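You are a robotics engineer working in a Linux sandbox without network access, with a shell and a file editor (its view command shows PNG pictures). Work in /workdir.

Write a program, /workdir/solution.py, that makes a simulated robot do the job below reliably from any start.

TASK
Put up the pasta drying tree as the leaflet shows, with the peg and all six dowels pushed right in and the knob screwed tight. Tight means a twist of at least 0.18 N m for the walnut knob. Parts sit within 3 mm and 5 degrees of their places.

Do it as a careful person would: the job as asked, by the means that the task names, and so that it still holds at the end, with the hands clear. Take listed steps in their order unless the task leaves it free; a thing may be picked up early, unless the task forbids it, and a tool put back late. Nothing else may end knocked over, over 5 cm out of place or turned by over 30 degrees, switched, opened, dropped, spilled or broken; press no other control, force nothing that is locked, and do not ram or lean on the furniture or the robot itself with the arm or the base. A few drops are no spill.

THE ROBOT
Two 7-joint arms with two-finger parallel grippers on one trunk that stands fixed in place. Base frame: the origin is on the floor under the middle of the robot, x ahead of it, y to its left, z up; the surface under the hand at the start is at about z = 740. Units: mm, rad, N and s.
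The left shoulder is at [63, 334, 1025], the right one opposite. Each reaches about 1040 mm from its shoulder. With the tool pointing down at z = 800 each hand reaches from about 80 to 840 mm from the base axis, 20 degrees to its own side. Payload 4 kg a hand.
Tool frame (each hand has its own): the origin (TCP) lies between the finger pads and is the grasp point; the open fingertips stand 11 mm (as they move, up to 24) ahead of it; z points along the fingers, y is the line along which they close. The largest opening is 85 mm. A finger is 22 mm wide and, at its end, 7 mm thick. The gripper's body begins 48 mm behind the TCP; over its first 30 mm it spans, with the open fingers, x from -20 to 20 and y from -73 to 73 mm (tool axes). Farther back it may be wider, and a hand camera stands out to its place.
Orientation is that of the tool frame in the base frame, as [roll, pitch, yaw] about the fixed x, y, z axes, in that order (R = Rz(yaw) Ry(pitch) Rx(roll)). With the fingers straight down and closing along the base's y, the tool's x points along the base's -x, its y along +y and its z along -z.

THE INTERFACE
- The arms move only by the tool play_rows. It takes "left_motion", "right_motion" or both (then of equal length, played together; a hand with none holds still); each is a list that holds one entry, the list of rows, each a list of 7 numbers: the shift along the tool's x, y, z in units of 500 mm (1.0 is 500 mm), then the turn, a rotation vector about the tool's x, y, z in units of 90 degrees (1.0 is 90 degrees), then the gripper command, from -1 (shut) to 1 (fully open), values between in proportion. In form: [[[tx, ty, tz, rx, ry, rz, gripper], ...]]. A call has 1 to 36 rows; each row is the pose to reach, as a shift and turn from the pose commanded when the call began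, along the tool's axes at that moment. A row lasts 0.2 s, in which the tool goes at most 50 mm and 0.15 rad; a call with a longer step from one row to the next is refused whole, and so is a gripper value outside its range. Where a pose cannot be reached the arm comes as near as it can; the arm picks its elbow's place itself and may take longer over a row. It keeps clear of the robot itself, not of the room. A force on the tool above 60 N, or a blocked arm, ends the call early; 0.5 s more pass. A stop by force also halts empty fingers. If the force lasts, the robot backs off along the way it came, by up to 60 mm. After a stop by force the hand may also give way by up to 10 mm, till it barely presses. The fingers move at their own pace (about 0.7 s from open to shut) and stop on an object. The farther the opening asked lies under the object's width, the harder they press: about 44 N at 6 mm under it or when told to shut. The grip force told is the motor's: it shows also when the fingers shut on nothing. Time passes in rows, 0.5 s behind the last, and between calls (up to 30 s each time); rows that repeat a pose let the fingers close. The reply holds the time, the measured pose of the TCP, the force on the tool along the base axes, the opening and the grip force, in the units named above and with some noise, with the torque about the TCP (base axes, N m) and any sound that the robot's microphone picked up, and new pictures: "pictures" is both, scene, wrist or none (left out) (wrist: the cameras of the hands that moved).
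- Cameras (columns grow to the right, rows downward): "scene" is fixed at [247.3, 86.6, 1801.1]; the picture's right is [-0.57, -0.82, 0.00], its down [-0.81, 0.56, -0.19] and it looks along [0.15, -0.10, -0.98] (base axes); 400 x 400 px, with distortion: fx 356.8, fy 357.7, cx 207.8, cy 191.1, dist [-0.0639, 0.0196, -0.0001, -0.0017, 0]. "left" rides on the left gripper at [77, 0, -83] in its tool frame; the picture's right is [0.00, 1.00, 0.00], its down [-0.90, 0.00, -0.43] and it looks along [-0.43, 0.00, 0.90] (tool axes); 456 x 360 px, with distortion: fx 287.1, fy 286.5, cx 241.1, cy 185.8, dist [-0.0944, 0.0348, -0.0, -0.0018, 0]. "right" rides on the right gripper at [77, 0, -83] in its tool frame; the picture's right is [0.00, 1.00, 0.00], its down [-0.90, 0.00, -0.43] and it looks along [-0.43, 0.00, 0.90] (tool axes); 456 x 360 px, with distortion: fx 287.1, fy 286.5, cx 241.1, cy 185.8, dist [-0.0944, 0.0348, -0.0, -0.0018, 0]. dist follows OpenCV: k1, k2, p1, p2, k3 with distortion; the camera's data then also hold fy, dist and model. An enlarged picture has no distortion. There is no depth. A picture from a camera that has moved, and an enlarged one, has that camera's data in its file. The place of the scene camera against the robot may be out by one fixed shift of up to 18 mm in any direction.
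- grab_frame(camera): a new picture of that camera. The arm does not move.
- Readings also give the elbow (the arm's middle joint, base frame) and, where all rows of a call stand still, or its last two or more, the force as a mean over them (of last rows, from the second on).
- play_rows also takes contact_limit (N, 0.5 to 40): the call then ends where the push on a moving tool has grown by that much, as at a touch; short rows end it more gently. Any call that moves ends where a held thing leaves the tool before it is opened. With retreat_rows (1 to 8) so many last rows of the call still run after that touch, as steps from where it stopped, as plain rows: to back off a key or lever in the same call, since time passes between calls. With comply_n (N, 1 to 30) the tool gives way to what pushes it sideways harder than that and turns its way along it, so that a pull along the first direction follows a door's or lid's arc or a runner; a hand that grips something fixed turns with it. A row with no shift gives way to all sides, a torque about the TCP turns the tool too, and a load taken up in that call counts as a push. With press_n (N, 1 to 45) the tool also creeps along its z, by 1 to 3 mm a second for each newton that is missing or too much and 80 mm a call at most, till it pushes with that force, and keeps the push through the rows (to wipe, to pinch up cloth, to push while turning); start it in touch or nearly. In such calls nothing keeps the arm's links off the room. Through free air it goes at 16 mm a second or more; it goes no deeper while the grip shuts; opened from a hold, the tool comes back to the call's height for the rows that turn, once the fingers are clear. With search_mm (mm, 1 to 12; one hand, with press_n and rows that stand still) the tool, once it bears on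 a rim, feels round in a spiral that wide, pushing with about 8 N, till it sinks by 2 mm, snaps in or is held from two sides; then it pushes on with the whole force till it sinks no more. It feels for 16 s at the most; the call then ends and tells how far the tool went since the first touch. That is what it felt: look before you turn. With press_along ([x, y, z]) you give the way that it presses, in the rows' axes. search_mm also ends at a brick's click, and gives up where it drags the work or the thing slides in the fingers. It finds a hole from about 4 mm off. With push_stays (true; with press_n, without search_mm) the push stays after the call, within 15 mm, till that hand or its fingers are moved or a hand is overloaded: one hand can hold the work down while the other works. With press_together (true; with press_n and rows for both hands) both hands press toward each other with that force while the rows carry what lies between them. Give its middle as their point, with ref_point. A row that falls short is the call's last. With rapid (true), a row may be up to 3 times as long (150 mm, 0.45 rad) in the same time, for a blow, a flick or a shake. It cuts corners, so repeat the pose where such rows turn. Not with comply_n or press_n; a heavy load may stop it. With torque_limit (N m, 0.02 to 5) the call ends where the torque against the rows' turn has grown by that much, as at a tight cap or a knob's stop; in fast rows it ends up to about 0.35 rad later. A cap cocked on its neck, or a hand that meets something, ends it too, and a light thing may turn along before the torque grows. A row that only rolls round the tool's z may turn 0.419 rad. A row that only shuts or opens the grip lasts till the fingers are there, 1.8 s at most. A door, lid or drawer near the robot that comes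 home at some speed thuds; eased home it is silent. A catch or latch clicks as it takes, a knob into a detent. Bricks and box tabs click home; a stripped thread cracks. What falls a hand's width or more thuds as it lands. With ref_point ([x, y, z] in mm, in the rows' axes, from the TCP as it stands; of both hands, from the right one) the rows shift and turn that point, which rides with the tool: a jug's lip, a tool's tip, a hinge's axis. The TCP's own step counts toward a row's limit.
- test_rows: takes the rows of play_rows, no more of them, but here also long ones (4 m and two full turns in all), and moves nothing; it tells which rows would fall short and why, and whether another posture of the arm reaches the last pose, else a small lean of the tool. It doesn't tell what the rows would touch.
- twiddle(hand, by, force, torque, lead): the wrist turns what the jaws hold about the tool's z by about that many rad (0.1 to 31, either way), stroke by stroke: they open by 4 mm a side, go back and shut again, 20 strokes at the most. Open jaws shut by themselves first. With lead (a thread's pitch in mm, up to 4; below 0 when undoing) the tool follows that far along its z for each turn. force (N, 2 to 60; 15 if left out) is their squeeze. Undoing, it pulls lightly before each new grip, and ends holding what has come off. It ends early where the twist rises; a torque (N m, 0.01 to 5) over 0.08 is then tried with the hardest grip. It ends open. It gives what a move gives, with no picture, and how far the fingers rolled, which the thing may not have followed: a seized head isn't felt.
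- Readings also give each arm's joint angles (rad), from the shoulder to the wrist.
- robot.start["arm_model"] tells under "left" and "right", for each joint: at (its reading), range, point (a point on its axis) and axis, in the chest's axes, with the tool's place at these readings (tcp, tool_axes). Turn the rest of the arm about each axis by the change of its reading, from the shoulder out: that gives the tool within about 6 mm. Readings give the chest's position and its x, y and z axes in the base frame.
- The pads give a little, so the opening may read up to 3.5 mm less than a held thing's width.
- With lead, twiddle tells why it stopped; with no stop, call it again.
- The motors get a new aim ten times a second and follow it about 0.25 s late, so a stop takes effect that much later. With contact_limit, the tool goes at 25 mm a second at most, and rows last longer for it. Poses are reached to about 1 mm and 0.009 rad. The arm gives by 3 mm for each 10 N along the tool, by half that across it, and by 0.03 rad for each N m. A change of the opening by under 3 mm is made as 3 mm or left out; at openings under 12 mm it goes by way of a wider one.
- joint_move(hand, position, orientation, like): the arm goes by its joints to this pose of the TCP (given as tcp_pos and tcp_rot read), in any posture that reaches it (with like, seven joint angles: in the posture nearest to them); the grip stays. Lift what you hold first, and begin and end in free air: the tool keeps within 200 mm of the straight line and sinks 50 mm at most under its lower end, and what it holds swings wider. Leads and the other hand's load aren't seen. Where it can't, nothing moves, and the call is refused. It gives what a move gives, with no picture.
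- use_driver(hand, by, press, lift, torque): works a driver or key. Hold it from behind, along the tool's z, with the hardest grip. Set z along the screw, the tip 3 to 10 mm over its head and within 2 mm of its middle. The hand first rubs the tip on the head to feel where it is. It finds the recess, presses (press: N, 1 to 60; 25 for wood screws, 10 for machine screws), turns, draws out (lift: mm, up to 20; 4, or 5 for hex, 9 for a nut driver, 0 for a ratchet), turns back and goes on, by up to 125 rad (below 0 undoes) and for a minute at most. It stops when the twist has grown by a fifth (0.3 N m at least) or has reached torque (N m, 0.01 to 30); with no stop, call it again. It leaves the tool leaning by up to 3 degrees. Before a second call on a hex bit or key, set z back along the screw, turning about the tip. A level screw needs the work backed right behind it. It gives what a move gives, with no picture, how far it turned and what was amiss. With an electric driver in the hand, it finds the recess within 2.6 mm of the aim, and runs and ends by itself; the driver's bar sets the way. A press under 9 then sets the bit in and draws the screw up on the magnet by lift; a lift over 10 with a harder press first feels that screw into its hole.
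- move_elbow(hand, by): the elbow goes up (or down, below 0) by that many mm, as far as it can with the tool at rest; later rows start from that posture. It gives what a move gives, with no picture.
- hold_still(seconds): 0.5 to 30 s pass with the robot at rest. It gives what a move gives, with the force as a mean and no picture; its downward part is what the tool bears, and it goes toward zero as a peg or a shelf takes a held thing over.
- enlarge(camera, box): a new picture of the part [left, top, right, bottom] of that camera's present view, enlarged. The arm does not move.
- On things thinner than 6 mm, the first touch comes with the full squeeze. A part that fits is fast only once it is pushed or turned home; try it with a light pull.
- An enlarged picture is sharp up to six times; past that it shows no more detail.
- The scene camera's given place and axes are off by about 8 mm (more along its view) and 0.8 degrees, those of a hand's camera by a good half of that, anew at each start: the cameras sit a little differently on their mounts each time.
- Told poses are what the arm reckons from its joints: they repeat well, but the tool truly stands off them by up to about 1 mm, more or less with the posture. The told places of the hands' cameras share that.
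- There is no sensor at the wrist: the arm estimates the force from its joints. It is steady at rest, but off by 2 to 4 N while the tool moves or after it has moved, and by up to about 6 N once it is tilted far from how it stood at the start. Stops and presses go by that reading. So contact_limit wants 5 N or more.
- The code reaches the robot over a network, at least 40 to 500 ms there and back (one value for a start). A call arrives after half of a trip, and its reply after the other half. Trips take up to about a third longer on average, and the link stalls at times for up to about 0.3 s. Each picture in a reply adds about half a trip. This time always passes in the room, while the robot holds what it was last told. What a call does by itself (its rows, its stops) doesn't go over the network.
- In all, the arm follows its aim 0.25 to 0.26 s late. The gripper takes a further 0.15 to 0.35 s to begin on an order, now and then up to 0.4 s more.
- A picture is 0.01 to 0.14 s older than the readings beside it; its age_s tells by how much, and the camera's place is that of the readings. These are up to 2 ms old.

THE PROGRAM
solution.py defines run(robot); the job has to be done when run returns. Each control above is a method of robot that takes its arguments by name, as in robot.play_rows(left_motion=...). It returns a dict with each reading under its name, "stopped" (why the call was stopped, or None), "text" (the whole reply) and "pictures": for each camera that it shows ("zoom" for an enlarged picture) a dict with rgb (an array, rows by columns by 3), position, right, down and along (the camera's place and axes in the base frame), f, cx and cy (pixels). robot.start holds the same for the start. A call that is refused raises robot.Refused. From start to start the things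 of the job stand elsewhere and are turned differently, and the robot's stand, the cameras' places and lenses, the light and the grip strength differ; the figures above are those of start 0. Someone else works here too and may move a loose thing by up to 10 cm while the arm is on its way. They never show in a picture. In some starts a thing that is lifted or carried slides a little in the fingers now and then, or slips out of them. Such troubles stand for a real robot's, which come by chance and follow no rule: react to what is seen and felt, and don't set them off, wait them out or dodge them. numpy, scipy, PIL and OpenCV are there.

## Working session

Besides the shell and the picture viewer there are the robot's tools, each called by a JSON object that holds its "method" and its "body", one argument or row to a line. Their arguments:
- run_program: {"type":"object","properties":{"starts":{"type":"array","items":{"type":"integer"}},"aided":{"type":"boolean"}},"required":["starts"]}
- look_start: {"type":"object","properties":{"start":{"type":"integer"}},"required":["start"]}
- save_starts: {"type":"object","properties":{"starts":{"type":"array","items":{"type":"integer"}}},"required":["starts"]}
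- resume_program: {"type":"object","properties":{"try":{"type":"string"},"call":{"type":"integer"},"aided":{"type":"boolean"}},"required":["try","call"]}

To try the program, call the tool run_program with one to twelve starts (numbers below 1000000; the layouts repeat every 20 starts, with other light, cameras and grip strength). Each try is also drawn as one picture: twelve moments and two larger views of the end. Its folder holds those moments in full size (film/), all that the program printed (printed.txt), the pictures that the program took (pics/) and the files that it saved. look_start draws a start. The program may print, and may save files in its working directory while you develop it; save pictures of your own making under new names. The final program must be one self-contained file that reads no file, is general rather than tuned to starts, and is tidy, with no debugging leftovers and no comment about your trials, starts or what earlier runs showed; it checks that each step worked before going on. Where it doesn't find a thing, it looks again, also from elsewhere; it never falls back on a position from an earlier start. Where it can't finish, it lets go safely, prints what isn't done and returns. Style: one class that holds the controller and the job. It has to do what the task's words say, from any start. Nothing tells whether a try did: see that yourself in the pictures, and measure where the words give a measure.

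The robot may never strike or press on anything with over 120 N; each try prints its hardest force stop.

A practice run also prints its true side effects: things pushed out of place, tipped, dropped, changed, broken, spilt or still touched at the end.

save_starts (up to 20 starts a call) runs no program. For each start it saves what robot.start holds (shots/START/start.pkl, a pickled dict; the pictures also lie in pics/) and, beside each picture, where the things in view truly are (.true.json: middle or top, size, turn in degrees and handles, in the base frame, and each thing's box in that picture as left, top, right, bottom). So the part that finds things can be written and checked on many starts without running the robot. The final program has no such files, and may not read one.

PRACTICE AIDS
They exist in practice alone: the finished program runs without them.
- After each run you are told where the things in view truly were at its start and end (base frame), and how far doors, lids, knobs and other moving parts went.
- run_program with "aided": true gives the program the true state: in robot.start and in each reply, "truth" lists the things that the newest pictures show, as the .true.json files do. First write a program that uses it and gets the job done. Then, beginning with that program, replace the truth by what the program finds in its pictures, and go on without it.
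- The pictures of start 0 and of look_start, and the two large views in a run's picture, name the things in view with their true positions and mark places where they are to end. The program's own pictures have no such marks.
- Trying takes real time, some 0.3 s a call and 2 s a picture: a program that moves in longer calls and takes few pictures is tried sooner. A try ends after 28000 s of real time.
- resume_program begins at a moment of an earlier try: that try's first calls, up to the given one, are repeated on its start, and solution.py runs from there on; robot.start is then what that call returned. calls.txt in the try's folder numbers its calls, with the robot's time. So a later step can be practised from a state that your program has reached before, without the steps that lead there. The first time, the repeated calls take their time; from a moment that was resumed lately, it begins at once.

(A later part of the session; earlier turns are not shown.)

```bash
cd /workdir && sed -n 1,520p src/b_job.py
```

```text
# ---------------------------------------------------------------- the job

OTHER = {"left": "right", "right": "left"}
PARK = {"left": shift(290, 420, 1130) @ facing(120), "right": shift(290, -440, 1130) @ facing(-120)}
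LOOKOUTS = {hand: [shift(x, y, 1110) @ facing(heading, tilt) for x, y, heading, tilt in places] for hand, places in {
    "left": [(480, 330, 90, -14), (540, 230, 180, -28), (390, 250, 180, -14), (500, 180, 90, -14),
             (520, 420, 90, -14), (480, -20, 90, -14), (470, 330, 0, -12)],
    "right": [(390, -170, 180, -14), (540, -170, 180, -28), (450, -60, 0, -12), (560, -330, -90, -14),
              (400, -360, 180, -14), (500, -20, -90, -14), (450, -320, 0, -12)]}.items()}
EXITS = [(0, 0, 0), (50, 0, 0), (120, 0, 0), (0, 130, 0), (200, 0, 0), (80, 150, 0), (300, 0, 0), (150, 0, 0.2),
         (150, 0, -0.3)]
TRUNK = ball_chain((-30, 0, 600), (-30, 0, 1100), 150)
STACK = ["foot", "post", "peg", "head", "knob"]
DOWELS = [f"dowel {k}" for k in range(1, 7)]
ON_TABLE = [3, 3, 0.7, 0.004, 0.004, 0.1]
IN_FINGERS = [2.5, 0.6, 2.5, 0.008, 0.06, 0.008]
SLIDES = [shift(z=z) for z in (-5, 5, -10, 10, -15, 15)]
TREE_SPOT, PEG_HEADING, DOWEL_SIDE = np.array([470.0, -10.0]), 115.0, 105.0
ABOVE_DOWELS = [grip(sixth @ shift(z=19.3), 90, 0, 58, 0) for sixth in SIXTHS]
KNOB_TWIST = 0.27
GOOD_FIT = 0.4


def kind(name):
    return PARTS[name.split()[0]]


class DryingTree:
    """The controller and the job. A step that goes wrong raises RuntimeError, and is then tried anew."""

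    def __init__(self, robot):
        self.robot, self.reading = robot, robot.start
        self.lens, self.mount, self.table_tone = {}, {}, {}
        for hand in SIDE:
            picture = robot.start["pictures"][hand]
            axes = Rotation.from_matrix(np.c_[picture["right"], picture["down"], picture["along"]]).as_matrix()
            self.mount[hand] = inv(self.tool(hand)) @ frame(picture["position"], axes)
            self.lens[hand] = picture["f"], np.array([picture["cx"], picture["cy"]])
        self.asked = {hand: 85.0 for hand in SIDE}
        self.load = {hand: None for hand in SIDE}
        self.where, self.doubts = {}, {}
        self.tree = []
        self.backdrop = cKDTree([[2000.0, 0, 0]])
        self.way_out = {}
        self.pending = None

    # ------------------------------------------------------------ readings and plain moves

    def tool(self, hand):
        axes = Rotation.from_euler("xyz", self.reading[f"{hand}_tcp_rot"]).as_matrix()
        return frame(self.reading[f"{hand}_tcp_pos"], axes)

    def joints(self, hand):
        return np.array(self.reading[f"{hand}_joint angles"])

    def opening(self, hand):
        return self.reading[f"{hand}_opening"]

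    def force(self, hand):
        return np.array(self.reading[f"{hand}_wrist_force"])

    def order(self, control, **arguments):
        """Makes a call, keeps track of what the hands carry, and tells why the call stopped early, if it did."""
        self.reading = getattr(self.robot, control)(**arguments)
        for hand, load in self.load.items():
            if load:
                self.where[load.name] = self.tool(hand) @ load.pose
                if self.opening(hand) < 2.5:
                    self.load[hand] = None
                    del self.where[load.name]
                    raise RuntimeError(f"the {load.name} has left the fingers")
                if abs(self.opening(hand) - load.width) > 4.5:
                    load.width = self.opening(hand)
                    raise RuntimeError(f"the {load.name} has slid in the fingers")
        return self.reading["stopped"]

    def motion(self, hand, rows):
        """A hand's argument for rows of shifts (mm) and turns (rad) in its tool's axes."""
        rows = np.c_[np.array(rows) / ([500] * 3 + [np.pi / 2] * 3), [self.asked[hand] / 42.5 - 1] * len(rows)]
        return {f"{hand}_motion": [rows.tolist()]}

    def play(self, hand, rows, **options):
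        return self.order("play_rows", **self.motion(hand, rows), **options)

    def glide(self, hand, pose, step=25.0, **options):
        """Goes straight to a pose."""
        change = inv(self.tool(hand)) @ pose
        row = np.r_[change[:3, 3], rotvec(change)]
        count = min(35, int(max(norm(row[:3]) / step, norm(row[3:]) / 0.1)) + 1)
        return self.play(hand, np.minimum(np.arange(1, count + 2) / count, 1)[:, None] * row, **options)

    def set_fingers(self, hand, opening):
        self.asked[hand] = min(opening, 85.0)
        self.play(hand, np.zeros((2, 6)))

    # ------------------------------------------------------------ planned moves

    def wall(self):
        """How far to the left the arm may go."""
        return max(590, self.where["rest"][1, 3] + 300 if "rest" in self.where else 0)

    def posture(self, hand, pose, near=None):
        """The most comfortable joint angles for a pose, with their cost; None if it is out of reach."""
        found = []
        for swivel in range(-15, 80, 10):
            for joints, elbow in inverse(hand, pose, swivel):
                strain = np.clip(0.5 - (JOINT_RANGE - abs(joints)), 0, None)
                if strain.max() < 0.42:
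                    cost = (((swivel - 25) / 60) ** 2 + 8 * strain @ strain + 5 * max(0.7 - abs(joints[3]), 0)
                            + 3 * max(0.4 - abs(joints[5]), 0) + max(elbow[1] + 100 - self.wall(), 0) / 10
                            + 1.5 * max(abs(joints[4]) - 1.5, 0))
                    cost += 0 if near is None else 0.5 * ((joints - near) ** 2).sum()
                    found.append(Record(joints=joints, cost=cost))
        return min(found, key=lambda p: p.cost, default=None)

    def arm_balls(self, hand, joints, opening, tool=None):
        reckoned, elbow, wrist = forward(hand, joints)
        tool, balls = reckoned if tool is None else tool, hand_balls(opening)
        balls[:, :3] = moved(tool, balls[:, :3])
        balls = [balls, ball_chain((shoulder(hand) + elbow) / 2, elbow, 58), ball_chain(elbow, wrist, 52)]
        if self.load[hand]:
            skin = moved(tool @ self.load[hand].pose, kind(self.load[hand].name).skin)
            balls.append(np.c_[skin, np.zeros(len(skin))])
        return np.vstack(balls)

    def room(self, hand, bodies, skip=()):
        """The clearance of each of these sets of balls from all that is known, up to 60 mm."""
        balls = np.vstack(bodies)
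        points, radii = balls[:, :3], balls[:, 3]
        gaps = np.min([points[:, 2] - TABLE, self.wall() - points[:, 1], 1000 - points[:, 0]], 0)
        clouds = [(EYE, self.backdrop)]
        carried = self.load[hand].name if self.load[hand] else None
        clouds += [(pose, kind(name).cloud) for name, pose in self.where.items() if name not in (carried, *skip)]
        for pose, cloud in clouds:
            gaps = np.minimum(gaps, cloud.query(moved(inv(pose), points), distance_upper_bound=120)[0])
        other = OTHER[hand]
        near = np.vstack([TRUNK, self.arm_balls(other, self.joints(other), self.opening(other), self.tool(other))])
        gaps = np.minimum(gaps, (cdist(points, near[:, :3]) - near[:, 3]).min(1)) - radii
        return np.minimum(np.minimum.reduceat(gaps, np.cumsum([0] + [len(b) for b in bodies[:-1]])), 60)

    def burden(self, hand, poses, opening, skip=()):
        """How awkward these poses are for an arm; infinite if one is out of reach or touches something."""
        first = self.posture(hand, poses[0])
        postures = [first] + [first and self.posture(hand, pose, first.joints) for pose in poses[1:]]
        if None in postures:
            return np.inf
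        room = self.room(hand, [self.arm_balls(hand, p.joints, opening) for p in postures], skip)
        return np.inf if room.min() < 0.5 else np.mean([p.cost for p in postures]) + 3 / room.min()

    def slack(self, hand, postures):
        """By how much a path through these joint angles keeps its distance; the ends may be closer."""
        bodies, error = [], self.tool(hand)[:3, 3] - forward(hand, postures[0])[0][:3, 3]
        for a, b in zip(postures[:-1], postures[1:]):
            leg = np.linspace(a, b, int(abs(b - a).max() / 0.07) + 6)
            tools = [frame(e) @ forward(hand, joints)[0] for joints, e in zip(leg, np.linspace(error, 0, len(leg)))]
            heights, error = np.array(tools)[:, 2, 3], 0 * error
            if heights.min() < heights[[0, -1]].min() - 40:
                return -np.inf
            bodies += [self.arm_balls(hand, joints, self.opening(hand), tool) for joints, tool in zip(leg, tools)]
        room = self.room(hand, bodies)
        track = np.array([body[0, :3] for body in bodies])
        from_ends = [room[k] - 3 + 0.12 * norm(track - track[k], axis=1) for k in (0, -1)]
        return (room - np.min([*from_ends, 0 * room + 22], 0)).min()

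    def routes(self, hand, pose):
        """Free ways to a pose, as lists of stops with their joint angles, the plainest first."""
        start, goal, spare = self.tool(hand), self.posture(hand, pose), []
        exits = [[[shift(*inwards * (shoulder(hand) - end[:3, 3])[:2], up) @ end @ shift(z=-back)] * (up + back > 0)
                  for up, back, inwards in EXITS] for end in (start, pose)]
        routes = [exits[0][a] + exits[1][b] + [pose] for a, b in sorted(np.ndindex(len(EXITS), len(EXITS)), key=sum)]
        lifted = [route for route in routes if len(route) == 3]
        routes += [[a, between(a, b, 0.5), b, c] for a, b, c in lifted] + [[a, PARK[hand], b, c] for a, b, c in lifted]
        for route in routes if goal else []:
            postures = [self.posture(hand, stop, goal.joints if gap(stop, pose)[1] < 1 else self.joints(hand))
                        for stop in route[:-1]] + [goal]
            if None not in postures and all(abs(p.joints[3]) > 0.62 for p in postures[:-1]):
                postures = [self.joints(hand)] + [p.joints for p in postures]
                stops = [(stop if joints is b else forward(hand, joints)[0], joints)
                         for a, b, stop in zip(postures, postures[1:], route) for joints in stages(hand, a, b)]
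                slack = self.slack(hand, postures)
                if slack >= 0 and len(stops) == len(route):
                    yield stops
                elif slack > -14:
                    spare.append((len(stops) - min(slack, 0), stops))
        if goal and min(start[2, 3], pose[2, 3]) > 1090 and not self.load[hand]:
            yield [(pose, goal.joints)]
        yield from (stops for _, stops in sorted(spare, key=lambda option: option[0]))

    def jump(self, hand, pose, joints, splits=2):
        """Moves by the joints, in shorter stages if need be; tells whether the arm agreed to."""
        try:
            stopped = self.order("joint_move", hand=hand, position=pose[:3, 3].tolist(), like=joints.tolist(),
                                 orientation=Rotation.from_matrix(pose[:3, :3]).as_euler("xyz").tolist())
        except self.robot.Refused:
            halfway = (self.joints(hand) + joints) / 2
            return (splits > 0 and self.slack(hand, [self.joints(hand), joints]) > -8
                    and self.jump(hand, forward(hand, halfway)[0], halfway, splits - 1)
                    and self.jump(hand, pose, joints, splits - 1))
        if stopped:
            raise RuntimeError(f"the {hand} hand was stopped on its way: {stopped}")
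        return True

    def travel(self, hand, pose):
        """Goes to a pose by the joints, over whatever is in the way."""
        for _ in range(4):
            start = self.tool(hand)
            if max(gap(start, pose)) < 2:
                return
            for route in islice(self.routes(hand, pose), 12):
                if all(self.jump(hand, *stop) for stop in route):
                    return
                if max(gap(start, self.tool(hand))) > 2:
                    break
            else:
                break
        raise RuntimeError(f"the {hand} hand finds no free way")

    def park(self, hand):
        self.travel(hand, PARK[hand])

    # ------------------------------------------------------------ seeing

    def look(self, hand, points=None):
        """A picture of a hand's camera, enlarged on these points."""
        self.order("hold_still", seconds=0.5)
        tool, size = self.tool(hand), np.array([WIDTH, HEIGHT])
        view = Record(hand=hand, tool=tool, camera=tool @ self.mount[hand], f=self.lens[hand][0],
                      centre=self.lens[hand][1], fingers=placed(fingers(self.opening(hand)), tool))
        box = np.r_[0, 0, size]
        if points is not None:
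            uv = np.clip(pixels(view, points), 0, size)
            span = np.clip(((np.ptp(uv, axis=0) + 24) / size).max(), 0.2, 1) * size
            corner = np.clip((uv.min(0) + uv.max(0) - span) / 2, 0, size - span)
            box = np.r_[corner, corner + span]
        picture = self.robot.enlarge(camera=hand, box=box.round().astype(int).tolist())["pictures"]["zoom"]
        rgb = np.zeros((HEIGHT, WIDTH, 3), np.float32)
        rgb[:picture["rgb"].shape[0], :picture["rgb"].shape[1]] = picture["rgb"][:HEIGHT, :WIDTH]
        view.f, view.centre = picture["f"], np.array([picture["cx"], picture["cy"]])
        view.smooth, view.tones = cv2.GaussianBlur(rgb, (0, 0), 0.7), tones(rgb)
        view.blind = grown(silhouette(view, view.fingers), 11)
        if hand not in self.table_tone:
            ground = on_level(view, np.dstack(np.meshgrid(range(WIDTH), range(HEIGHT))), TABLE)
            self.table_tone[hand] = np.median(view.tones[~view.blind & (abs(ground[..., 0] - 500) < 140)], 0)
        view.tones -= self.table_tone[hand]
        return view

    def body(self, name):
        return placed(kind(name).shape, self.where[name])

    def surroundings(self, name, view):
        """What may hide a part in a view."""
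        other = OTHER[view.hand]
        near = [n for n, pose in self.where.items()
                if n not in (name, "rest") and (n in self.tree or any(x and x.name == n for x in self.load.values()))]
        return [self.body(n) for n in near] + [placed(fingers(self.opening(other)), self.tool(other))]

    def refit(self, name, view, spread, pivot, starts=None):
        """Measures a part anew, near where it is thought to be; tells whether it was there."""
        found = max((fit(kind(name).shape, [view], start, spread, pivot, self.surroundings(name, view))
                     for start in starts or [self.where[name]]), key=lambda result: result.support)
        if found.score > GOOD_FIT:
            self.where[name] = found.pose
        return found.score > GOOD_FIT

    def middle(self, name):
        return moved(self.where[name], kind(name).middle)

    def sightings(self, view, name):
        """The patches of a picture that look like a loose part, each with its likely poses."""
        part, found = kind(name), []
        rest = material(view, "wood") & name.startswith("dowel")
        ground = material(view, "table") | material(view, "marble") | view.blind | rest
        tree = silhouette(view, [s for n in self.tree[1:] if name != "foot" for s in self.body(n)])
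        for strictness in (0, 1, -1):
            for blob in blobs(view, material(view, part.colour, strictness), TABLE + 16):
                if (blob.whole and part.length[0] < blob.length < part.length[1]
                        and part.width[0] < blob.width < part.width[1]
                        and self.backdrop.query(blob.middle)[0] > 25 and tree[blob.patch].mean() < 0.3
                        and all(norm(blob.middle - other.middle) > 12 for other in found)):
                    around = grown(blob.patch, 15) & ~grown(blob.patch, 7)
                    blob.guesses = guesses(view, blob, part, TABLE + 16 * (rest[around].mean() > 0.15))
                    if ground[around].mean() > 0.6 and blob.guesses[0].overlap > 0.5:
                        found.append(blob)
        return sorted(found, key=lambda blob: -blob.guesses[0].overlap)

    def note_backdrop(self, view):
        """Takes pale things at the back, such as the leaflet, for walls that lean away from their near edges."""
        for blob in blobs(view, material(view, "marble"), TABLE):
            if blob.length > 200 or not blob.whole and blob.edge[:, 0].max() > 820:
                edge = blob.edge[(blob.edge[:, 0] > 600) & (blob.edge[:, 0] < 1000)]
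                strips = edge[:, 1] // 12
                near = [edge[strips == strip][edge[strips == strip, 0].argmin()] for strip in set(strips)]
                wall = [(x + 0.45 * h, y, TABLE + h) for x, y in near for h in range(0, 290, 12)]
                self.backdrop = cKDTree(np.vstack([self.backdrop.data, *wall]))

    def note_parts(self, view, names):
        """Notes roughly where these loose parts lie; tells which of them were seen."""
        seen = set()
        for group in {name.split()[0] for name in names}:
            wanted = sorted(name for name in names if name.startswith(group))
            others = [self.middle(n) for n in self.where if n.startswith(group) and n not in wanted + self.tree]
            found = [b for b in self.sightings(view, group) if all(norm((b.middle - m)[:2]) > 20 for m in others)]
            for name, blob in zip(wanted, found):
                self.where[name] = blob.guesses[0].pose
                self.doubts[name] = [guess.pose for guess in blob.guesses[1:3]]
                seen.add(name)
        return seen

    def tour(self, hand, near=None):
        """Pictures from one lookout after another; if a point is given, those that look towards it come first."""
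        def distance(lookout):
            return 0 if near is None else norm(moved(lookout @ self.mount[hand], [0, 0, 450])[:2] - near[:2])

        self.set_fingers(hand, 85)
        for lookout in sorted(LOOKOUTS[hand], key=distance):
            if next(self.routes(hand, lookout), None):
                self.travel(hand, lookout)
                yield self.look(hand)

    def search(self, hand, names, near=None):
        """Looks from one place after another till these loose parts are seen, and forgets those that are not."""
        missing = {name for name in names if name not in self.tree}
        for count, view in enumerate(self.tour(hand, near) if missing else []):
            if not self.tree:
                self.note_backdrop(view)
            missing -= self.note_parts(view, missing)
            if not missing and (count or near is not None):
                break
        self.where = {name: pose for name, pose in self.where.items() if name not in missing}

    def survey(self):
        for hand, names in (("left", ["rest", *DOWELS]), ("right", STACK)):
            self.search(hand, names)
            self.park(hand)

    def find(self, hand, name):
        """Looks for a part that is not where it was."""
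        last = name if name in self.where else "foot"
        self.search(hand, ["rest", *DOWELS] if name in DOWELS else [name],
                    self.middle(last) if last in self.where else None)
        if name not in self.where:
            raise RuntimeError(f"the {name} is not to be seen")

    def viewpoint(self, hand, target, heading, tilt, distance):
        """The tool's pose that puts a point in the middle of the picture."""
        camera = facing(heading, tilt) @ self.mount[hand]
        return frame(target - distance * camera[:3, 2] - camera[:3, 3], facing(heading, tilt))

    def measure(self, hand, name):
        """Measures a loose part that is in view, roughly where it is thought to be."""
        part, middle = kind(name), self.middle(name)
        view = self.look(hand, np.vstack([extent(self.body(name)) + d for d in ([12, 12, 0], [-12, -12, 0])]))
        starts = [self.where[name], *self.doubts.pop(name, [])]
        for blob in self.sightings(view, name):
            if norm((blob.middle - middle)[:2]) < 18:
                starts += [guess.pose for guess in blob.guesses[:3]]
        if name == "post" or name in DOWELS:
            starts += [start @ slide for start in starts[:2] for slide in SLIDES]
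        if name == "post":
            starts = [start @ roll for start in starts for roll in SIXTHS[:3]]
        if name == "head":
            starts += [starts[0] @ turn("z", angle) for angle in (15, 30, 45)]
        return self.refit(name, view, ON_TABLE, frame(middle), starts) and self.coloured(name, view)

    def coloured(self, name, view):
        """Whether the picture has the part's colour where the part is thought to be."""
        drawn = (silhouette(view, self.body(name)) > 0) & ~view.blind
        return drawn.any() and material(view, kind(name).colour, -1)[drawn].mean() > 0.4

    def measure_foot(self, view, spread):
        """Measures the bare foot in a view, with any heading; tells whether it was there."""
        pose = self.where["foot"]
        pose = fit(FOOT[:1], [view], pose, [spread, spread, spread, 0.008, 0.008, 0.001], pose).pose
        starts = [pose @ turn("z", angle) for angle in (0, 15, -15, 30)]
        found = max((fit(FOOT[:4], [view], start, [1.5, 1.5, 2, 0.01, 0.01, 0.12], start @ shift(z=26))
                     for start in starts), key=lambda result: result.support)
        self.where["foot"] = found.pose
        return found.score > 0.6

    def calibrate(self, hand):
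        """Looks at the foot from several sides. That gives the camera's true place on the hand, and the
        foot's pose with the way of its cross hole."""
        if "foot" not in self.where:
            self.find(hand, "foot")
        sights = []
        for heading, tilts in ((10, (15, 0)), (-70, (15, 0)), (-160, (-40, -25)), (-240, (5, -15, -30))):
            poses = [self.viewpoint(hand, self.middle("foot"), -heading * SIDE[hand], t, 240) for t in tilts]
            poses = [pose for pose in poses if self.burden(hand, [pose, shift(z=-15) @ pose], 85) < 2.5]
            if poses:
                self.travel(hand, poses[0])
                view = self.look(hand, extent(self.body("foot")))
                if not self.measure_foot(view, 9):
                    del self.where["foot"]
                    raise RuntimeError("the foot is not where it was seen")
                sights.append((view, self.where["foot"]))

        def misfit(x):
            socket = shift(x[6], x[7], TABLE + 40) @ turn("z", x[8])
            errors = [inv(socket) @ view.camera @ twist(x[:6]) @ inv(view.camera) @ pose @ shift(z=40)
                      for view, pose in sights]
            return np.concatenate([x[:3] / 25, x[3:6] * 40] + [np.r_[e[:3, 3], 100 * rotvec(e)] for e in errors])

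        last = sights[-1][1]
        sights = [(view, pose @ min(SIXTHS, key=lambda s: gap(pose @ s, last)[1])) for view, pose in sights]
        solved = least_squares(misfit, np.r_[np.zeros(6), last[:2, 3], bearing(last[:3, 0])])
        if len(sights) < 3 or abs(solved.fun[6:]).max() > 1.3:
            raise RuntimeError("the views of the foot disagree")
        hole = max(SIXTHS[:3], key=lambda s: sum(
            fit(FOOT, [view], pose @ s, [0.2, 0.2, 0.2, 0.002, 0.002, 0.005], pose).support for view, pose in sights))
        self.mount[hand] = self.mount[hand] @ twist(solved.x[:6])
        self.where["foot"] = shift(*solved.x[6:8], TABLE) @ turn("z", solved.x[8]) @ hole

    def move_tree(self, change):
        for name in self.tree:
            self.where[name] = change @ self.where[name]

    def refit_tree(self, name, view, spread, pivot):
        """Measures one part of the tree anew; the others go with it."""
        before = self.where[name]
        if not self.refit(name, view, spread, frame(pivot)):
            raise RuntimeError(f"the {name} is not where it was")
        self.where[name], change = before, self.where[name] @ inv(before)
        self.move_tree(change)

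    def find_tree(self):
        """Measures the tree anew from high above, wherever it stands and however it is turned."""
        hand, before = "right", self.where["foot"]
        shape = [s for name in self.tree for s in placed(self.body(name), inv(before))]
        for wide in self.tour(hand, self.middle("foot")):
            pose = frame(disc(wide, material(wide, "marble"), TABLE + 26, 80) - self.middle("foot")) @ before
            uv = pixels(wide, extent(placed(FOOT, pose)))
            if (uv < 0).any() or (uv > [WIDTH, HEIGHT]).any() or norm((wide.camera - pose)[:2, 3]) < 90:
                continue
            close = self.look(hand, extent(placed(FOOT, pose)))
            pose = fit(FOOT[:1], [close], pose, [6, 6, 1, 0.004, 0.004, 0.001], pose).pose
            found = max((fit(shape, [wide, close], pose @ turn("z", angle), [1, 1, 0.7, 0.003, 0.003, 0.08], pose)
                         for angle in range(0, 360, 15)),
                        key=lambda result: result.support - gap(result.pose, before)[1] / 100)
            if found.score > GOOD_FIT:
                self.move_tree(shift(*found.pose[:2, 3], TABLE) @ turn("z", bearing(found.pose[:3, 0])) @ inv(before))
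                return self.park(hand)
        raise RuntimeError("the foot is not to be seen")

    # ------------------------------------------------------------ handling

    def pick(self, hand, name, ends, grips):
        """Takes a loose part with one of these grips that also suits one of its end poses."""
        for _ in range(5):
            if name not in self.where:
                self.find(hand, name)
            hold = self.choose_grip(hand, name, ends, grips)
            if not hold:
                raise RuntimeError(f"there is no way to grip the {name}")
            self.set_fingers(hand, hold.opening)
            self.travel(hand, shift(z=60) @ self.where[name] @ hold.pose)
            if not self.measure(hand, name):
                self.find(hand, name)
                continue
            hold = self.choose_grip(hand, name, ends, grips, near=self.tool(hand))
            if hold and gap(self.tool(hand), self.where[name] @ hold.pose)[1] < 25 and self.take(hand, name, hold):
                return
        raise RuntimeError(f"the {name} could not be taken")

    def take(self, hand, name, hold):
        """Comes down on a part, makes sure that it is still there, grips it and lifts it; tells whether that worked."""
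        goal = self.where[name] @ hold.pose
        self.asked[hand], self.way_out[hand] = hold.opening, shift(z=45) @ goal
        self.glide(hand, shift(z=45) @ goal)
        self.glide(hand, goal, step=5, contact_limit=8)
        if gap(self.tool(hand), goal)[0] < 4:
            view = self.look(hand, extent(self.body(name)))
            if (self.refit(name, view, [1, 1, 0.7, 0.004, 0.004, 0.015], frame(self.middle(name)))
                    and self.coloured(name, view)):
                origin = self.where[name]
                if gap(self.tool(hand), origin @ hold.pose)[0] > 0.8:
                    self.glide(hand, origin @ hold.pose)
                self.set_fingers(hand, 0)
                if -4.5 < self.opening(hand) - hold.width < 2:
                    self.load[hand] = Record(name=name, pose=inv(self.tool(hand)) @ origin, width=hold.width,
                                             origin=origin)
                else:
                    self.set_fingers(hand, hold.opening)
        self.glide(hand, shift(z=30 if self.load[hand] else 60) @ self.tool(hand))
        del self.way_out[hand]
        return self.load[hand] is not None

    def grip_options(self, hand, name, lie, grips):
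        """The ways in which an arm can grip a part that lies so, the easiest first."""
        options = []
        for pose in [lie, lie @ FLIP] if name in DOWELS else [lie]:
            for hold in grips:
                tool = pose @ hold.pose
                for play in (20, 11) if abs(tool[2, 1]) < 0.15 and tool[2, 2] < -0.5 else ():
                    cost = self.burden(hand, [tool, shift(z=60) @ tool], hold.width + play, [name]) + 6 / play
                    if cost < np.inf:
                        cost += min(self.burden(hand, [shift(z=z) @ tool for z in (150, 240)], hold.width + play), 3)
                    options.append(Record(**vars(hold), lie=pose, opening=hold.width + play, cost=cost + hold.toll))
        return sorted((option for option in options if option.cost < np.inf), key=lambda option: option.cost)

    def choose_grip(self, hand, name, ends, grips, near=None):
        options = self.grip_options(hand, name, self.where[name], grips)
        for hold in options:
            hold.cost += min(self.burden(hand, [end @ hold.pose], hold.width, [name, *self.tree]) for end in ends)
            hold.cost += 0 if near is None else gap(hold.lie @ hold.pose, near)[1] / 30
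        hold = min(options, key=lambda option: option.cost, default=None)
        if hold and hold.cost < np.inf:
            self.where[name] = hold.lie
            return hold

    def carry(self, hand, name, ends, grips):
        """Moves a loose part to whichever of these poses suits the arm."""
        self.pick(hand, name, ends, grips)
        load = self.load[hand]
        self.put_down(hand, min(ends, key=lambda end: gap(end, load.origin)[1] / 200 + self.burden(
            hand, [end @ inv(load.pose), shift(z=25) @ end @ inv(load.pose)], load.width + 16)))

    def relay(self, hand, name, shun=()):
        """Lays a part at a free place, so turned that this hand can grip it well for its joint."""
        part, lie = kind(name), self.where[name]
        lie = shift(*-self.middle(name)[:2], TABLE - extent(self.body(name))[:, 2].min()) @ lie
```

```bash
cd /workdir && sed -n 520,1010p src/b_job.py
```

```text
        lie = shift(*-self.middle(name)[:2], TABLE - extent(self.body(name))[:, 2].min()) @ lie
        others = [moved(pose, kind(n).skin) for n, pose in self.where.items() if n != name]
        others = cKDTree(np.vstack([*others, *shun, self.backdrop.data]))

        def crowding(end):
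            return (max(70 - others.query(moved(end, part.skin))[0].min(), 0) / 20
                    + norm((moved(end, part.middle) - self.middle(name))[:2]) / 400)

        ends = []
        for heading in range(0, 360, 30):
            end = min((shift(x, y * SIDE[hand]) @ turn("z", heading) @ lie
                       for x in range(400, 601, 40) for y in range(60, 421, 40)), key=crowding)
            ends += [(hold.cost + crowding(end), end) for hold in self.grip_options(hand, name, end, part.grips)[:1]]
        ends = [end for _, end in sorted(ends, key=lambda option: option[0])[:4]]
        for carrier in (hand, OTHER[hand]) if ends else ():
            if self.choose_grip(carrier, name, ends, part.spare):
                self.park(OTHER[carrier])
                self.carry(carrier, name, ends, part.spare)
                return self.park(carrier)
        raise RuntimeError(f"there is no way to grip the {name}")

    def lay_ready(self, hand, name):
        """Makes sure that a part lies where and how a hand can grip it for its joint."""
        if name not in self.where:
            self.find(hand, name)
        if not any(hold.cost < 10 for hold in self.grip_options(hand, name, self.where[name], kind(name).grips)):
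            self.relay(hand, name)

    def regard(self, hand, view):
        """Measures how the held part sits in the fingers."""
        load = self.load[hand]
        pivot = view.tool @ shift(z=fingertip(load.width) - 10)
        if not (self.refit(load.name, view, IN_FINGERS, pivot)
                or self.refit(load.name, view, 4 * np.array(IN_FINGERS), pivot,
                              [self.where[load.name] @ slide for slide in [EYE, *SLIDES]])):
            raise RuntimeError(f"the {load.name} is not to be seen in the fingers")
        load.pose = inv(view.tool) @ self.where[load.name]

    def let_go(self, hand):
        """Opens the fingers and draws them back."""
        width, self.load[hand] = self.opening(hand), None
        self.way_out[hand] = self.tool(hand) @ shift(z=-45)
        self.set_fingers(hand, width + 16)
        self.glide(hand, self.way_out.pop(hand))

    def put_down(self, hand, pose, height=25):
        goal = pose @ inv(self.load[hand].pose)
        if max(gap(self.tool(hand), shift(z=height) @ goal)) > 8:
            self.travel(hand, shift(z=height) @ goal)
        self.glide(hand, shift(z=height - 13) @ goal)
        self.glide(hand, shift(z=-0.5) @ goal, step=3, contact_limit=10)
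        self.let_go(hand)

    def hold_tree(self, hand, pose, width):
        """Comes along the fingers to this pose on the tree and grips it."""
        self.way_out[hand] = pose @ shift(z=-45)
        self.glide(hand, pose @ shift(z=-35))
        self.glide(hand, pose, step=5, contact_limit=8)
        if gap(self.tool(hand), pose)[0] < 4:
            self.set_fingers(hand, 0)
        if not -4.5 < self.opening(hand) - width < 2.5:
            raise RuntimeError(f"the {hand} hand has no hold on the tree")

    def free_hands(self):
        """Takes the hands out of the work, puts back what they hold, and parks them."""
        for hand in sorted(self.way_out, key=lambda h: not self.load[h]):
            if not self.load[hand]:
                self.set_fingers(hand, self.opening(hand) + 16)
            self.glide(hand, self.way_out.pop(hand), step=5, contact_limit=25)
        for hand in sorted(SIDE, key=lambda h: bool(self.load[h])):
            if self.load[hand]:
                self.put_down(hand, self.load[hand].origin, 75)
            if self.tool(hand)[2, 3] < 1100:
                self.glide(hand, shift(z=1110 - self.tool(hand)[2, 3]) @ self.tool(hand))
            self.park(hand)

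    # ------------------------------------------------------------ joining

    def mouths(self, name):
        """The frames of the holes that a part may go into, on its host; z is the way in."""
        if name == "post":
            return "foot", [half @ shift(z=66) @ FLIP for half in HALVES]
        if name == "peg":
            far = abs(wrapped(bearing(self.where["foot"][:3, 0]) - PEG_HEADING)) > 90
            return "foot", [HALVES[int(far)] @ shift(-15.5, 0, 47) @ ACROSS]
        if name == "head":
            return "post", [sixth @ shift(z=215.5) @ FLIP for sixth in SIXTHS]
        if name == "knob":
            return "head", [sixth @ shift(z=38) @ FLIP for sixth in SIXTHS]
        return "head", [self.face()]

    def face(self):
        """The mouth of the hole in the head that is being worked on. The holes are filled anticlockwise."""
        faces = [sixth @ shift(-29, 0, 13) @ ACROSS for sixth in SIXTHS]
        dowels = [moved(inv(self.where["head"]), self.middle(name)) for name in self.tree if name in DOWELS]
        if dowels:
            return faces[(round(bearing(-dowels[-1]) / 60) + (not self.pending)) % 6]
        return min(faces, key=lambda face: abs(self.askew(face)))

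    def askew(self, face):
        """By how much the tree has to turn for this hole to look towards the left hand."""
        return wrapped(DOWEL_SIDE - bearing(-(self.where["head"] @ face)[:3, 2]))

    def seats(self, name):
        host, mouths = self.mouths(name)
        return [self.where[host] @ mouth @ shift(z=kind(name).depth) @ inv(kind(name).lead) for mouth in mouths]

    def hole(self, joint):
        return self.where[joint.host] @ joint.mouth

    def depth(self, joint):
        return (inv(self.hole(joint)) @ self.where[joint.name] @ kind(joint.name).lead)[2, 3]

    def inserted(self, joint, depth):
        """The tool's pose that holds the part in line with its hole, at this depth."""
        return self.hole(joint) @ shift(z=depth) @ inv(self.load[joint.hand].pose @ kind(joint.name).lead)

    def watch(self, joint, back):
        """Measures the held part and its hole in one picture, which reaches so far back from the mouth."""
        hole = self.hole(joint)
        view = self.look(joint.hand, moved(hole, [(x, y, z) for x in (-24, 24) for y in (-24, 24) for z in (-back, 30)]))
        self.regard(joint.hand, view)
        self.refit_tree(joint.host, view, [1.5, 1.5, 1, 0.006, 0.006, 0.03], hole[:3, 3])

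    def bring(self, hand, name, standoff, aside=0.0):
        """Takes a part and brings it before its hole, a little aside so that the camera sees both."""
        self.pick(hand, name, self.seats(name), kind(name).grips)
        host, mouths = self.mouths(name)
        joints = [Record(hand=hand, name=name, host=host, mouth=mouth, standoff=standoff, aside=aside,
                         felt=False, force=0) for mouth in mouths]
        joint = min(joints, key=lambda j: self.burden(
            hand, [self.inserted(j, -standoff), self.inserted(j, kind(name).depth)], self.load[hand].width, self.tree))
        self.travel(hand, self.inserted(joint, -standoff - 15) @ shift(x=-aside))
        return joint

    def line_up(self, joint):
        hand, aside = joint.hand, shift(x=-joint.aside)
        for _ in range(4):
            self.glide(hand, self.inserted(joint, -joint.standoff) @ aside)
            self.watch(joint, joint.standoff + 40)
            distance, angle = gap(self.tool(hand), self.inserted(joint, -joint.standoff) @ aside)
            if distance < 3 and angle < 2:
                self.glide(hand, self.inserted(joint, -joint.standoff))
                self.way_out[hand] = self.inserted(joint, -joint.standoff - 15)
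                return
        raise RuntimeError(f"the {joint.name} does not come in line")

    def press(self, joint, force):
        way = self.tool(joint.hand)[:3, :3].T @ self.hole(joint)[:3, 2]
        self.play(joint.hand, np.zeros((4, 6)), press_n=force, press_along=way.tolist())

    def push_in(self, joint, forces, least):
        """Pushes the held part into its hole, harder and harder, till it is seen to be home.
        It is let go if it is at least so deep."""
        home = kind(joint.name).depth
        self.line_up(joint)
        self.glide(joint.hand, self.inserted(joint, home + 2), step=3, contact_limit=forces[0] + 4)
        for force in forces:
            self.press(joint, force)
            self.watch(joint, 50)
            depth = self.depth(joint)
            if depth > home - 0.8 or depth < 6:
                break
        if force > 6:
            self.press(joint, 6)
        if depth < least:
            raise RuntimeError(f"the {joint.name} does not go in")
        self.joined(joint)
        self.let_go(joint.hand)

    def joined(self, joint):
        self.load[joint.hand] = None
        self.where[joint.name] = self.hole(joint) @ shift(z=kind(joint.name).depth) @ inv(kind(joint.name).lead)
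        self.tree.append(joint.name)

    def squeeze(self, force, shifts):
        """Presses the hands towards each other while each shifts by so much; tells where they then are."""
        motions = {}
        for hand, way in zip(SIDE, shifts):
            row = np.r_[self.tool(hand)[:3, :3].T @ way, 0, 0, 0]
            motions.update(self.motion(hand, np.outer([0.4, 0.8, 1, 1, 1, 1], row)))
        if self.order("play_rows", **motions, press_n=force, press_together=True, ref_point=[0, 0, 0]):
            raise RuntimeError(f"the hands were stopped: {self.reading['stopped']}")
        return np.array([self.tool(hand)[:3, 3] for hand in SIDE])

    def squeeze_in(self, joint, depth, force, limit):
        """Presses a dowel, now so deep, into the braced head; tells whether it was felt to come home.
        Loaded arms give sideways, which would jam it, so the hands are steered back onto their lines."""
        way, home = self.hole(joint)[:3, 2], kind(joint.name).depth
        places = origins = np.array([self.tool(hand)[:3, 3] for hand in SIDE])
        start, mended, moving_force = (places[0] - places[1]) @ way - depth, np.zeros((2, 3)), 0
        for _ in range(16):
            mend = np.clip((origins - places) @ (np.eye(3) - np.outer(way, way)), -2, 2)
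            places, mended = self.squeeze(force, mend), mended + mend
            last, depth = depth, (places[0] - places[1]) @ way - start
            moving_force = force if depth - last > 0.7 else moving_force
            felt = depth > home - 1 and force > moving_force + 3
            if felt or depth > home + 6 or force == limit and depth - last < 0.5:
                break
            if depth - last < 2.5 or depth > home - 1:
                force = min(force + 4, limit)
        self.squeeze(1, -mended)
        return felt

    def dowel_depth(self, joint):
        """Measures how deep a dowel sits, from where its outer end and the head are in one picture."""
        view = self.look("left", np.vstack([extent(self.body(name)) for name in (joint.name, "head")]))
        self.refit_tree("head", view, [2.5, 2.5, 0.7, 0.006, 0.006, 0.025], self.middle("head"))
        starts = [self.hole(joint) @ shift(z=depth - 75) for depth in (19, 13, 7)]
        if self.refit(joint.name, view, [0.15, 0.15, 3, 0.02, 0.02, 0.001], self.hole(joint), starts):
            return self.depth(joint)

    def push_by_end(self, joint):
        """Pushes a dowel that sits in its hole further in, with the shut fingers against its end.
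        They lean as far as the arm allows, since the wrist is too weak for a hard push across the hand."""
        hole, end = self.hole(joint), moved(self.where[joint.name], [0, 0, -75])
        back, on, sag = frame(-15 * hole[:3, 2]), frame(5 * hole[:3, 2]), hole[2, 3] - end[2]
        touches = {tilt: prod(end, bearing(-hole[:3, 2]), -tilt, 0) for tilt in (45, 35, 25, 12)}
        touch = touches[min(touches, key=lambda t: self.burden("left", [back @ touches[t]], 0, self.tree) - t / 6)]
        self.set_fingers("left", 0)
        self.travel("left", back @ touch)
        self.way_out["left"] = back @ touch
        self.glide("left", on @ touch, step=2, contact_limit=6)
        self.squeeze(7, [sag * UP, 0 * UP])
        joint.felt = self.squeeze_in(joint, self.depth(joint), 21, 45)
        self.glide("left", back @ self.tool("left"))
        del self.way_out["left"]

    # ------------------------------------------------------------ the steps

    def set_foot(self):
        """Sets the foot where both hands can work on it, with its cross hole towards the right hand.
        Loose parts that lie in the way are laid aside first."""
        here = self.where["foot"]
        spots = np.vstack([here[:2, 3], TREE_SPOT + np.mgrid[-45:106:15, -90:91:15].reshape(2, -1).T])
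        clear = {name: cdist(spots, moved(pose, kind(name).skin)[:, :2]).min(1) - 80
                 for name, pose in self.where.items() if name != "foot"}
        behind = self.backdrop.query(np.c_[spots, np.full(len(spots), TABLE + 229)])[0]
        away = norm(spots - TREE_SPOT, axis=1)
        cost = np.clip(away - 50, 0, None) + 0.2 * norm(spots - here[:2, 3], axis=1) + 3 * np.clip(210 - behind, 0, None)
        for name, room in clear.items():
            cost += np.clip(90 - 2 * room, 0, 60 if name in STACK else 500) + 30 * (room < 15)
        if "rest" in self.where:
            cost += np.clip(300 - norm(spots - self.middle("rest")[:2], axis=1), 0, None)
        best = (cost - 15 * (np.arange(len(spots)) == 0)).argmin()
        ends = [shift(*spots[best], TABLE) @ turn("z", PEG_HEADING) @ half for half in HALVES]
        for name in STACK:
            if name in clear and clear[name][best] < 15:
                self.relay("right", name, [moved(ends[0], kind("foot").skin * [1.3, 1.3, 1])])
        if not any(gap(here, end)[0] < 20 and gap(here, end)[1] < 15 for end in ends):
            self.carry("right", "foot", ends, kind("foot").grips)

    def fit_post(self):
        self.lay_ready("right", "post")
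        self.push_in(self.bring("right", "post", 10), (6, 12, 18), 38.5)

    def hold_post(self, side):
        """Grips the post low down with the left hand, from about this side."""
        holds = [grip(frame(self.middle("foot") + 79 * UP), side + a, -70, 22, 13).pose for a in (-30, 30)]
        hold = min(holds, key=lambda p: self.burden("left", [p, p @ shift(z=-60)], 40, self.tree))
        self.set_fingers("left", 46)
        self.travel("left", hold @ shift(z=-60))
        hold = inv(self.where["foot"]) @ hold
        view = self.look("left", extent(self.body("foot")))
        self.refit_tree("foot", view, [2, 2, 0.7, 0.004, 0.004, 0.04], self.middle("foot"))
        self.hold_tree("left", self.where["foot"] @ hold, 22)

    def peg_depth(self, joint):
        """Measures from the side how deep the peg sits."""
        hole = self.hole(joint)
        poses = [self.viewpoint("right", hole[:3, 3], bearing(hole[:3, 2]) + side, tilt, 240)
                 for side in (-90, -65, -45, 65, 90) for tilt in (5, 20)]
        self.travel("right", min(poses, key=lambda pose: self.burden("right", [pose], self.opening("right"))))
        view = self.look("right", moved(hole, [(x, y, z) for x in (-35, 35) for y in (-35, 35) for z in (-45, 50)]))
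        self.refit_tree("foot", view, [2, 2, 0.7, 0.004, 0.004, 0.03], hole[:3, 3])
        starts = [hole @ shift(z=-out) for out in range(0, 30, 5)]
        if not self.refit("peg", view, [0.3, 0.3, 2.5, 0.02, 0.02, 0.02], hole, starts):
            raise RuntimeError("the peg is not to be seen in the foot")
        return self.depth(joint)

    def nudge_peg(self, joint):
        """Pushes the peg by its end with the shut fingers, harder each time."""
        way = self.hole(joint)[:3, 2]
        touch = prod(moved(self.where["peg"], [0, 0, -22]), bearing(way), 30, 0)
        joint.force, clear = min(joint.force + 12, 36), frame(20 * UP - 20 * way) @ touch
        self.set_fingers("right", 0)
        self.travel("right", clear)
        self.way_out["right"] = clear
        self.glide("right", frame(-8 * way) @ touch)
        self.glide("right", frame((60 - self.depth(joint)) * way) @ touch, step=2, contact_limit=joint.force)
        self.glide("right", self.way_out.pop("right"))
        self.set_fingers("right", 50)

    def fit_peg(self):
        """Pushes the peg in with the right hand while the left holds the post."""
        if not self.pending:
            self.lay_ready("right", "peg")
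        joint = self.pending or self.bring("right", "peg", 8)
        self.hold_post(bearing(self.hole(joint)[:3, 2]))
        if self.pending:
            self.nudge_peg(joint)
        else:
            self.push_in(joint, (11, 16, 22), 12)
        self.pending = joint
        self.let_go("left")
        self.park("left")
        if self.peg_depth(joint) < kind("peg").depth - 1.2:
            raise RuntimeError("the peg is not right in")
        self.pending = None

    def fit_head(self):
        self.lay_ready("right", "head")
        self.push_in(self.bring("right", "head", 20, 38), (6, 12, 18), 24)

    def fit_knob(self):
        """Sets the knob on the stud and screws it down till the twist has risen well past the one asked."""
        if self.pending:
            self.hold_from_above("knob", kind("knob").grips)
        else:
            self.lay_ready("right", "knob")
            joint = self.bring("right", "knob", 10, 20)
            self.line_up(joint)
            self.glide("right", self.inserted(joint, 12), step=2, contact_limit=6)
            if self.depth(joint) < 2:
                raise RuntimeError("the knob does not go on the stud")
            self.press(joint, 2)
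            self.joined(joint)
            self.pending = joint
        for _ in range(5):
            stopped = self.order("twiddle", hand="right", by=12, force=15, torque=KNOB_TWIST, lead=1.0)
            if stopped and "torque asked" in stopped:
                break
        else:
            raise RuntimeError("the knob does not come tight")
        self.let_go("right")
        view = self.look("right", extent(self.body("knob") + self.body("head")))
        self.refit_tree("head", view, [2, 2, 0.7, 0.006, 0.006, 0.06], self.middle("head"))
        if not self.refit("knob", view, [0.5, 0.5, 2, 0.01, 0.01, 0.001], frame(self.middle("knob"))):
            raise RuntimeError("the knob is not to be seen on the head")
        if self.depth(self.pending) < kind("knob").depth - 2.5:
            raise RuntimeError("the knob has stuck before it is down")
        self.pending = None

    def hold_from_above(self, name, holds, heading=180):
        """Has a look at the head, and grips it or the knob with the right hand, from near this heading."""
        hold = min(holds, key=lambda h: abs(wrapped(bearing(-(self.where[name] @ h.pose)[:3, 0]) - heading)))
        self.view_head(shift(z=45) @ self.where[name] @ hold.pose)
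        self.hold_tree("right", self.where[name] @ hold.pose, hold.width)

    def view_head(self, pose):
        if self.asked["right"] < 75:
            self.set_fingers("right", 85)
        self.travel("right", pose)
        view = self.look("right", extent(self.body("head")))
        self.refit_tree("head", view, [3, 3, 0.7, 0.004, 0.004, 0.06], self.middle("head"))

    def turn_tree(self, face):
        """Turns the tree by its head till a hole looks towards the left hand.
        The turn goes a little too far and back, which centres the post in its socket."""
        for _ in range(4):
            if abs(self.askew(face)) < 8:
                return
            self.hold_from_above("head", ABOVE_DOWELS, 180 - np.clip(self.askew(face), -70, 70) / 2)
            before, width = self.tool("right"), self.opening("right")
            roll = -np.radians(np.clip(self.askew(face), -70, 70))
            beyond = roll + 0.045 * np.sign(roll)
            rolls = [*np.linspace(0, beyond, int(abs(roll) / 0.1) + 2)[1:], beyond, beyond, roll, roll]
            self.play("right", np.outer(rolls, [0, 0, 0, 0, 0, 1]))
            if abs(self.opening("right") - width) > 2:
                raise RuntimeError("the head has slipped in the fingers")
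            self.move_tree(self.tool("right") @ inv(before))
            self.let_go("right")
        raise RuntimeError("the tree does not turn")

    def brace(self, face):
        """Sets the right hand's fingertips behind the head, on either side of the opposite hole."""
        def behind(distance):
            far = self.where["head"] @ face @ shift(z=58 + distance)
            return prod(far[:3, 3], bearing(far[:3, 2]), -45, 15)

        self.view_head(shift(z=55) @ behind(4))
        self.set_fingers("right", 15)
        self.way_out["right"] = shift(z=55) @ behind(8)
        self.glide("right", shift(z=28) @ behind(4))
        self.glide("right", behind(0.7), step=3, contact_limit=6)
        if gap(self.tool("right"), behind(0.7))[0] > 3:
            raise RuntimeError("the right hand does not come down behind the head")

    def next_dowel(self):
        """Of the loose dowels that can be gripped, the one nearest to the tree."""
        loose = [name for name in DOWELS if name not in self.tree]
        known = sorted((n for n in loose if n in self.where), key=lambda n: norm(self.middle(n) - self.middle("foot")))
        easy = (n for n in known for hold in self.grip_options("left", n, self.where[n], kind(n).grips) if hold.cost < 10)
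        return next(easy, (known + loose)[0])

    def start_dowel(self, name):
        """Takes a dowel and pushes it in as hard as the grip allows."""
        joint = self.bring("left", name, 8)
        self.line_up(joint)
        self.glide("left", self.inserted(joint, 20), step=2, contact_limit=6)
        self.squeeze(7, np.zeros((2, 3)))
        depth = self.depth(joint)
        if depth < 4.5:
            raise RuntimeError(f"the {joint.name} does not go into its hole")
        self.joined(joint)
        self.pending = joint
        joint.felt = self.squeeze_in(joint, depth, 14, 0.6 * self.reading["left_gripper_force"])
        self.let_go("left")

    def finish_dowel(self):
        """Pushes the last dowel by its end till it is seen to be home."""
        joint, pushes, misses = self.pending, 0, 0
        while True:
            viewpoint = self.hole(joint) @ shift(z=-60) @ kind("dowel").grips[0].pose @ shift(z=-50 - 50 * misses)
            if gap(self.tool("left"), viewpoint)[0] > 25:
                self.travel("left", viewpoint)
            depth = self.dowel_depth(joint)
            if depth is None and misses:
                self.tree.remove(joint.name)
                self.pending = None
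                raise RuntimeError(f"the {joint.name} is not to be seen in the head")
            if depth is None:
                misses += 1
            elif depth > kind("dowel").depth - (1.6 if pushes > 1 else 0.9 if joint.felt else 0.2):
                self.pending = None
                return self.glide("left", frame(40 * UP - 90 * self.hole(joint)[:3, 2]) @ self.tool("left"))
            elif pushes == 3:
                raise RuntimeError(f"the {joint.name} does not go right in")
            else:
                self.push_by_end(joint)
                self.set_fingers("left", 26)
                pushes += 1

    def fit_dowel(self):
        """Pushes a dowel in with the left hand while the right backs the head."""
        face = self.face()
        self.turn_tree(face)
        if self.pending:
            self.brace(face)
        else:
            name = self.next_dowel()
            self.lay_ready("left", name)
            self.brace(face)
            self.start_dowel(name)
        self.finish_dowel()
        self.glide("right", self.way_out.pop("right"))

    def fit_foot(self):
        self.calibrate("right")
        self.set_foot()
        self.park("right")
        self.calibrate("left")
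        self.park("left")
        self.tree.append("foot")

    def remaining(self):
        unfinished = [self.pending.name] if self.pending else []
        return unfinished + [name for name in STACK + DOWELS if name not in self.tree]

    def take_stock(self):
        """Frees the hands and looks for everything anew."""
        self.free_hands()
        if self.tree:
            self.find_tree()
        self.survey()

    def work(self):
        """Does one step after another, and takes stock before the first and after each mishap."""
        mishaps, in_a_row = 0, 0
        while self.remaining() and mishaps < 12 and in_a_row < 4:
            try:
                if in_a_row or not self.where:
                    self.take_stock()
                getattr(self, "fit_" + self.remaining()[0].split()[0])()
                in_a_row = 0
            except (RuntimeError, self.robot.Refused) as mishap:
                print(f"Mishap: {mishap}.")
                mishaps, in_a_row = mishaps + 1, in_a_row + 1
        for _ in range(3):
            try:
                self.free_hands()
                break
            except (RuntimeError, self.robot.Refused) as mishap:
                print(f"Mishap: {mishap}.")
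        print(f"Not done: {', '.join(self.remaining())}." if self.remaining() else "The tree is up.")


def run(robot):
    DryingTree(robot).work()
```

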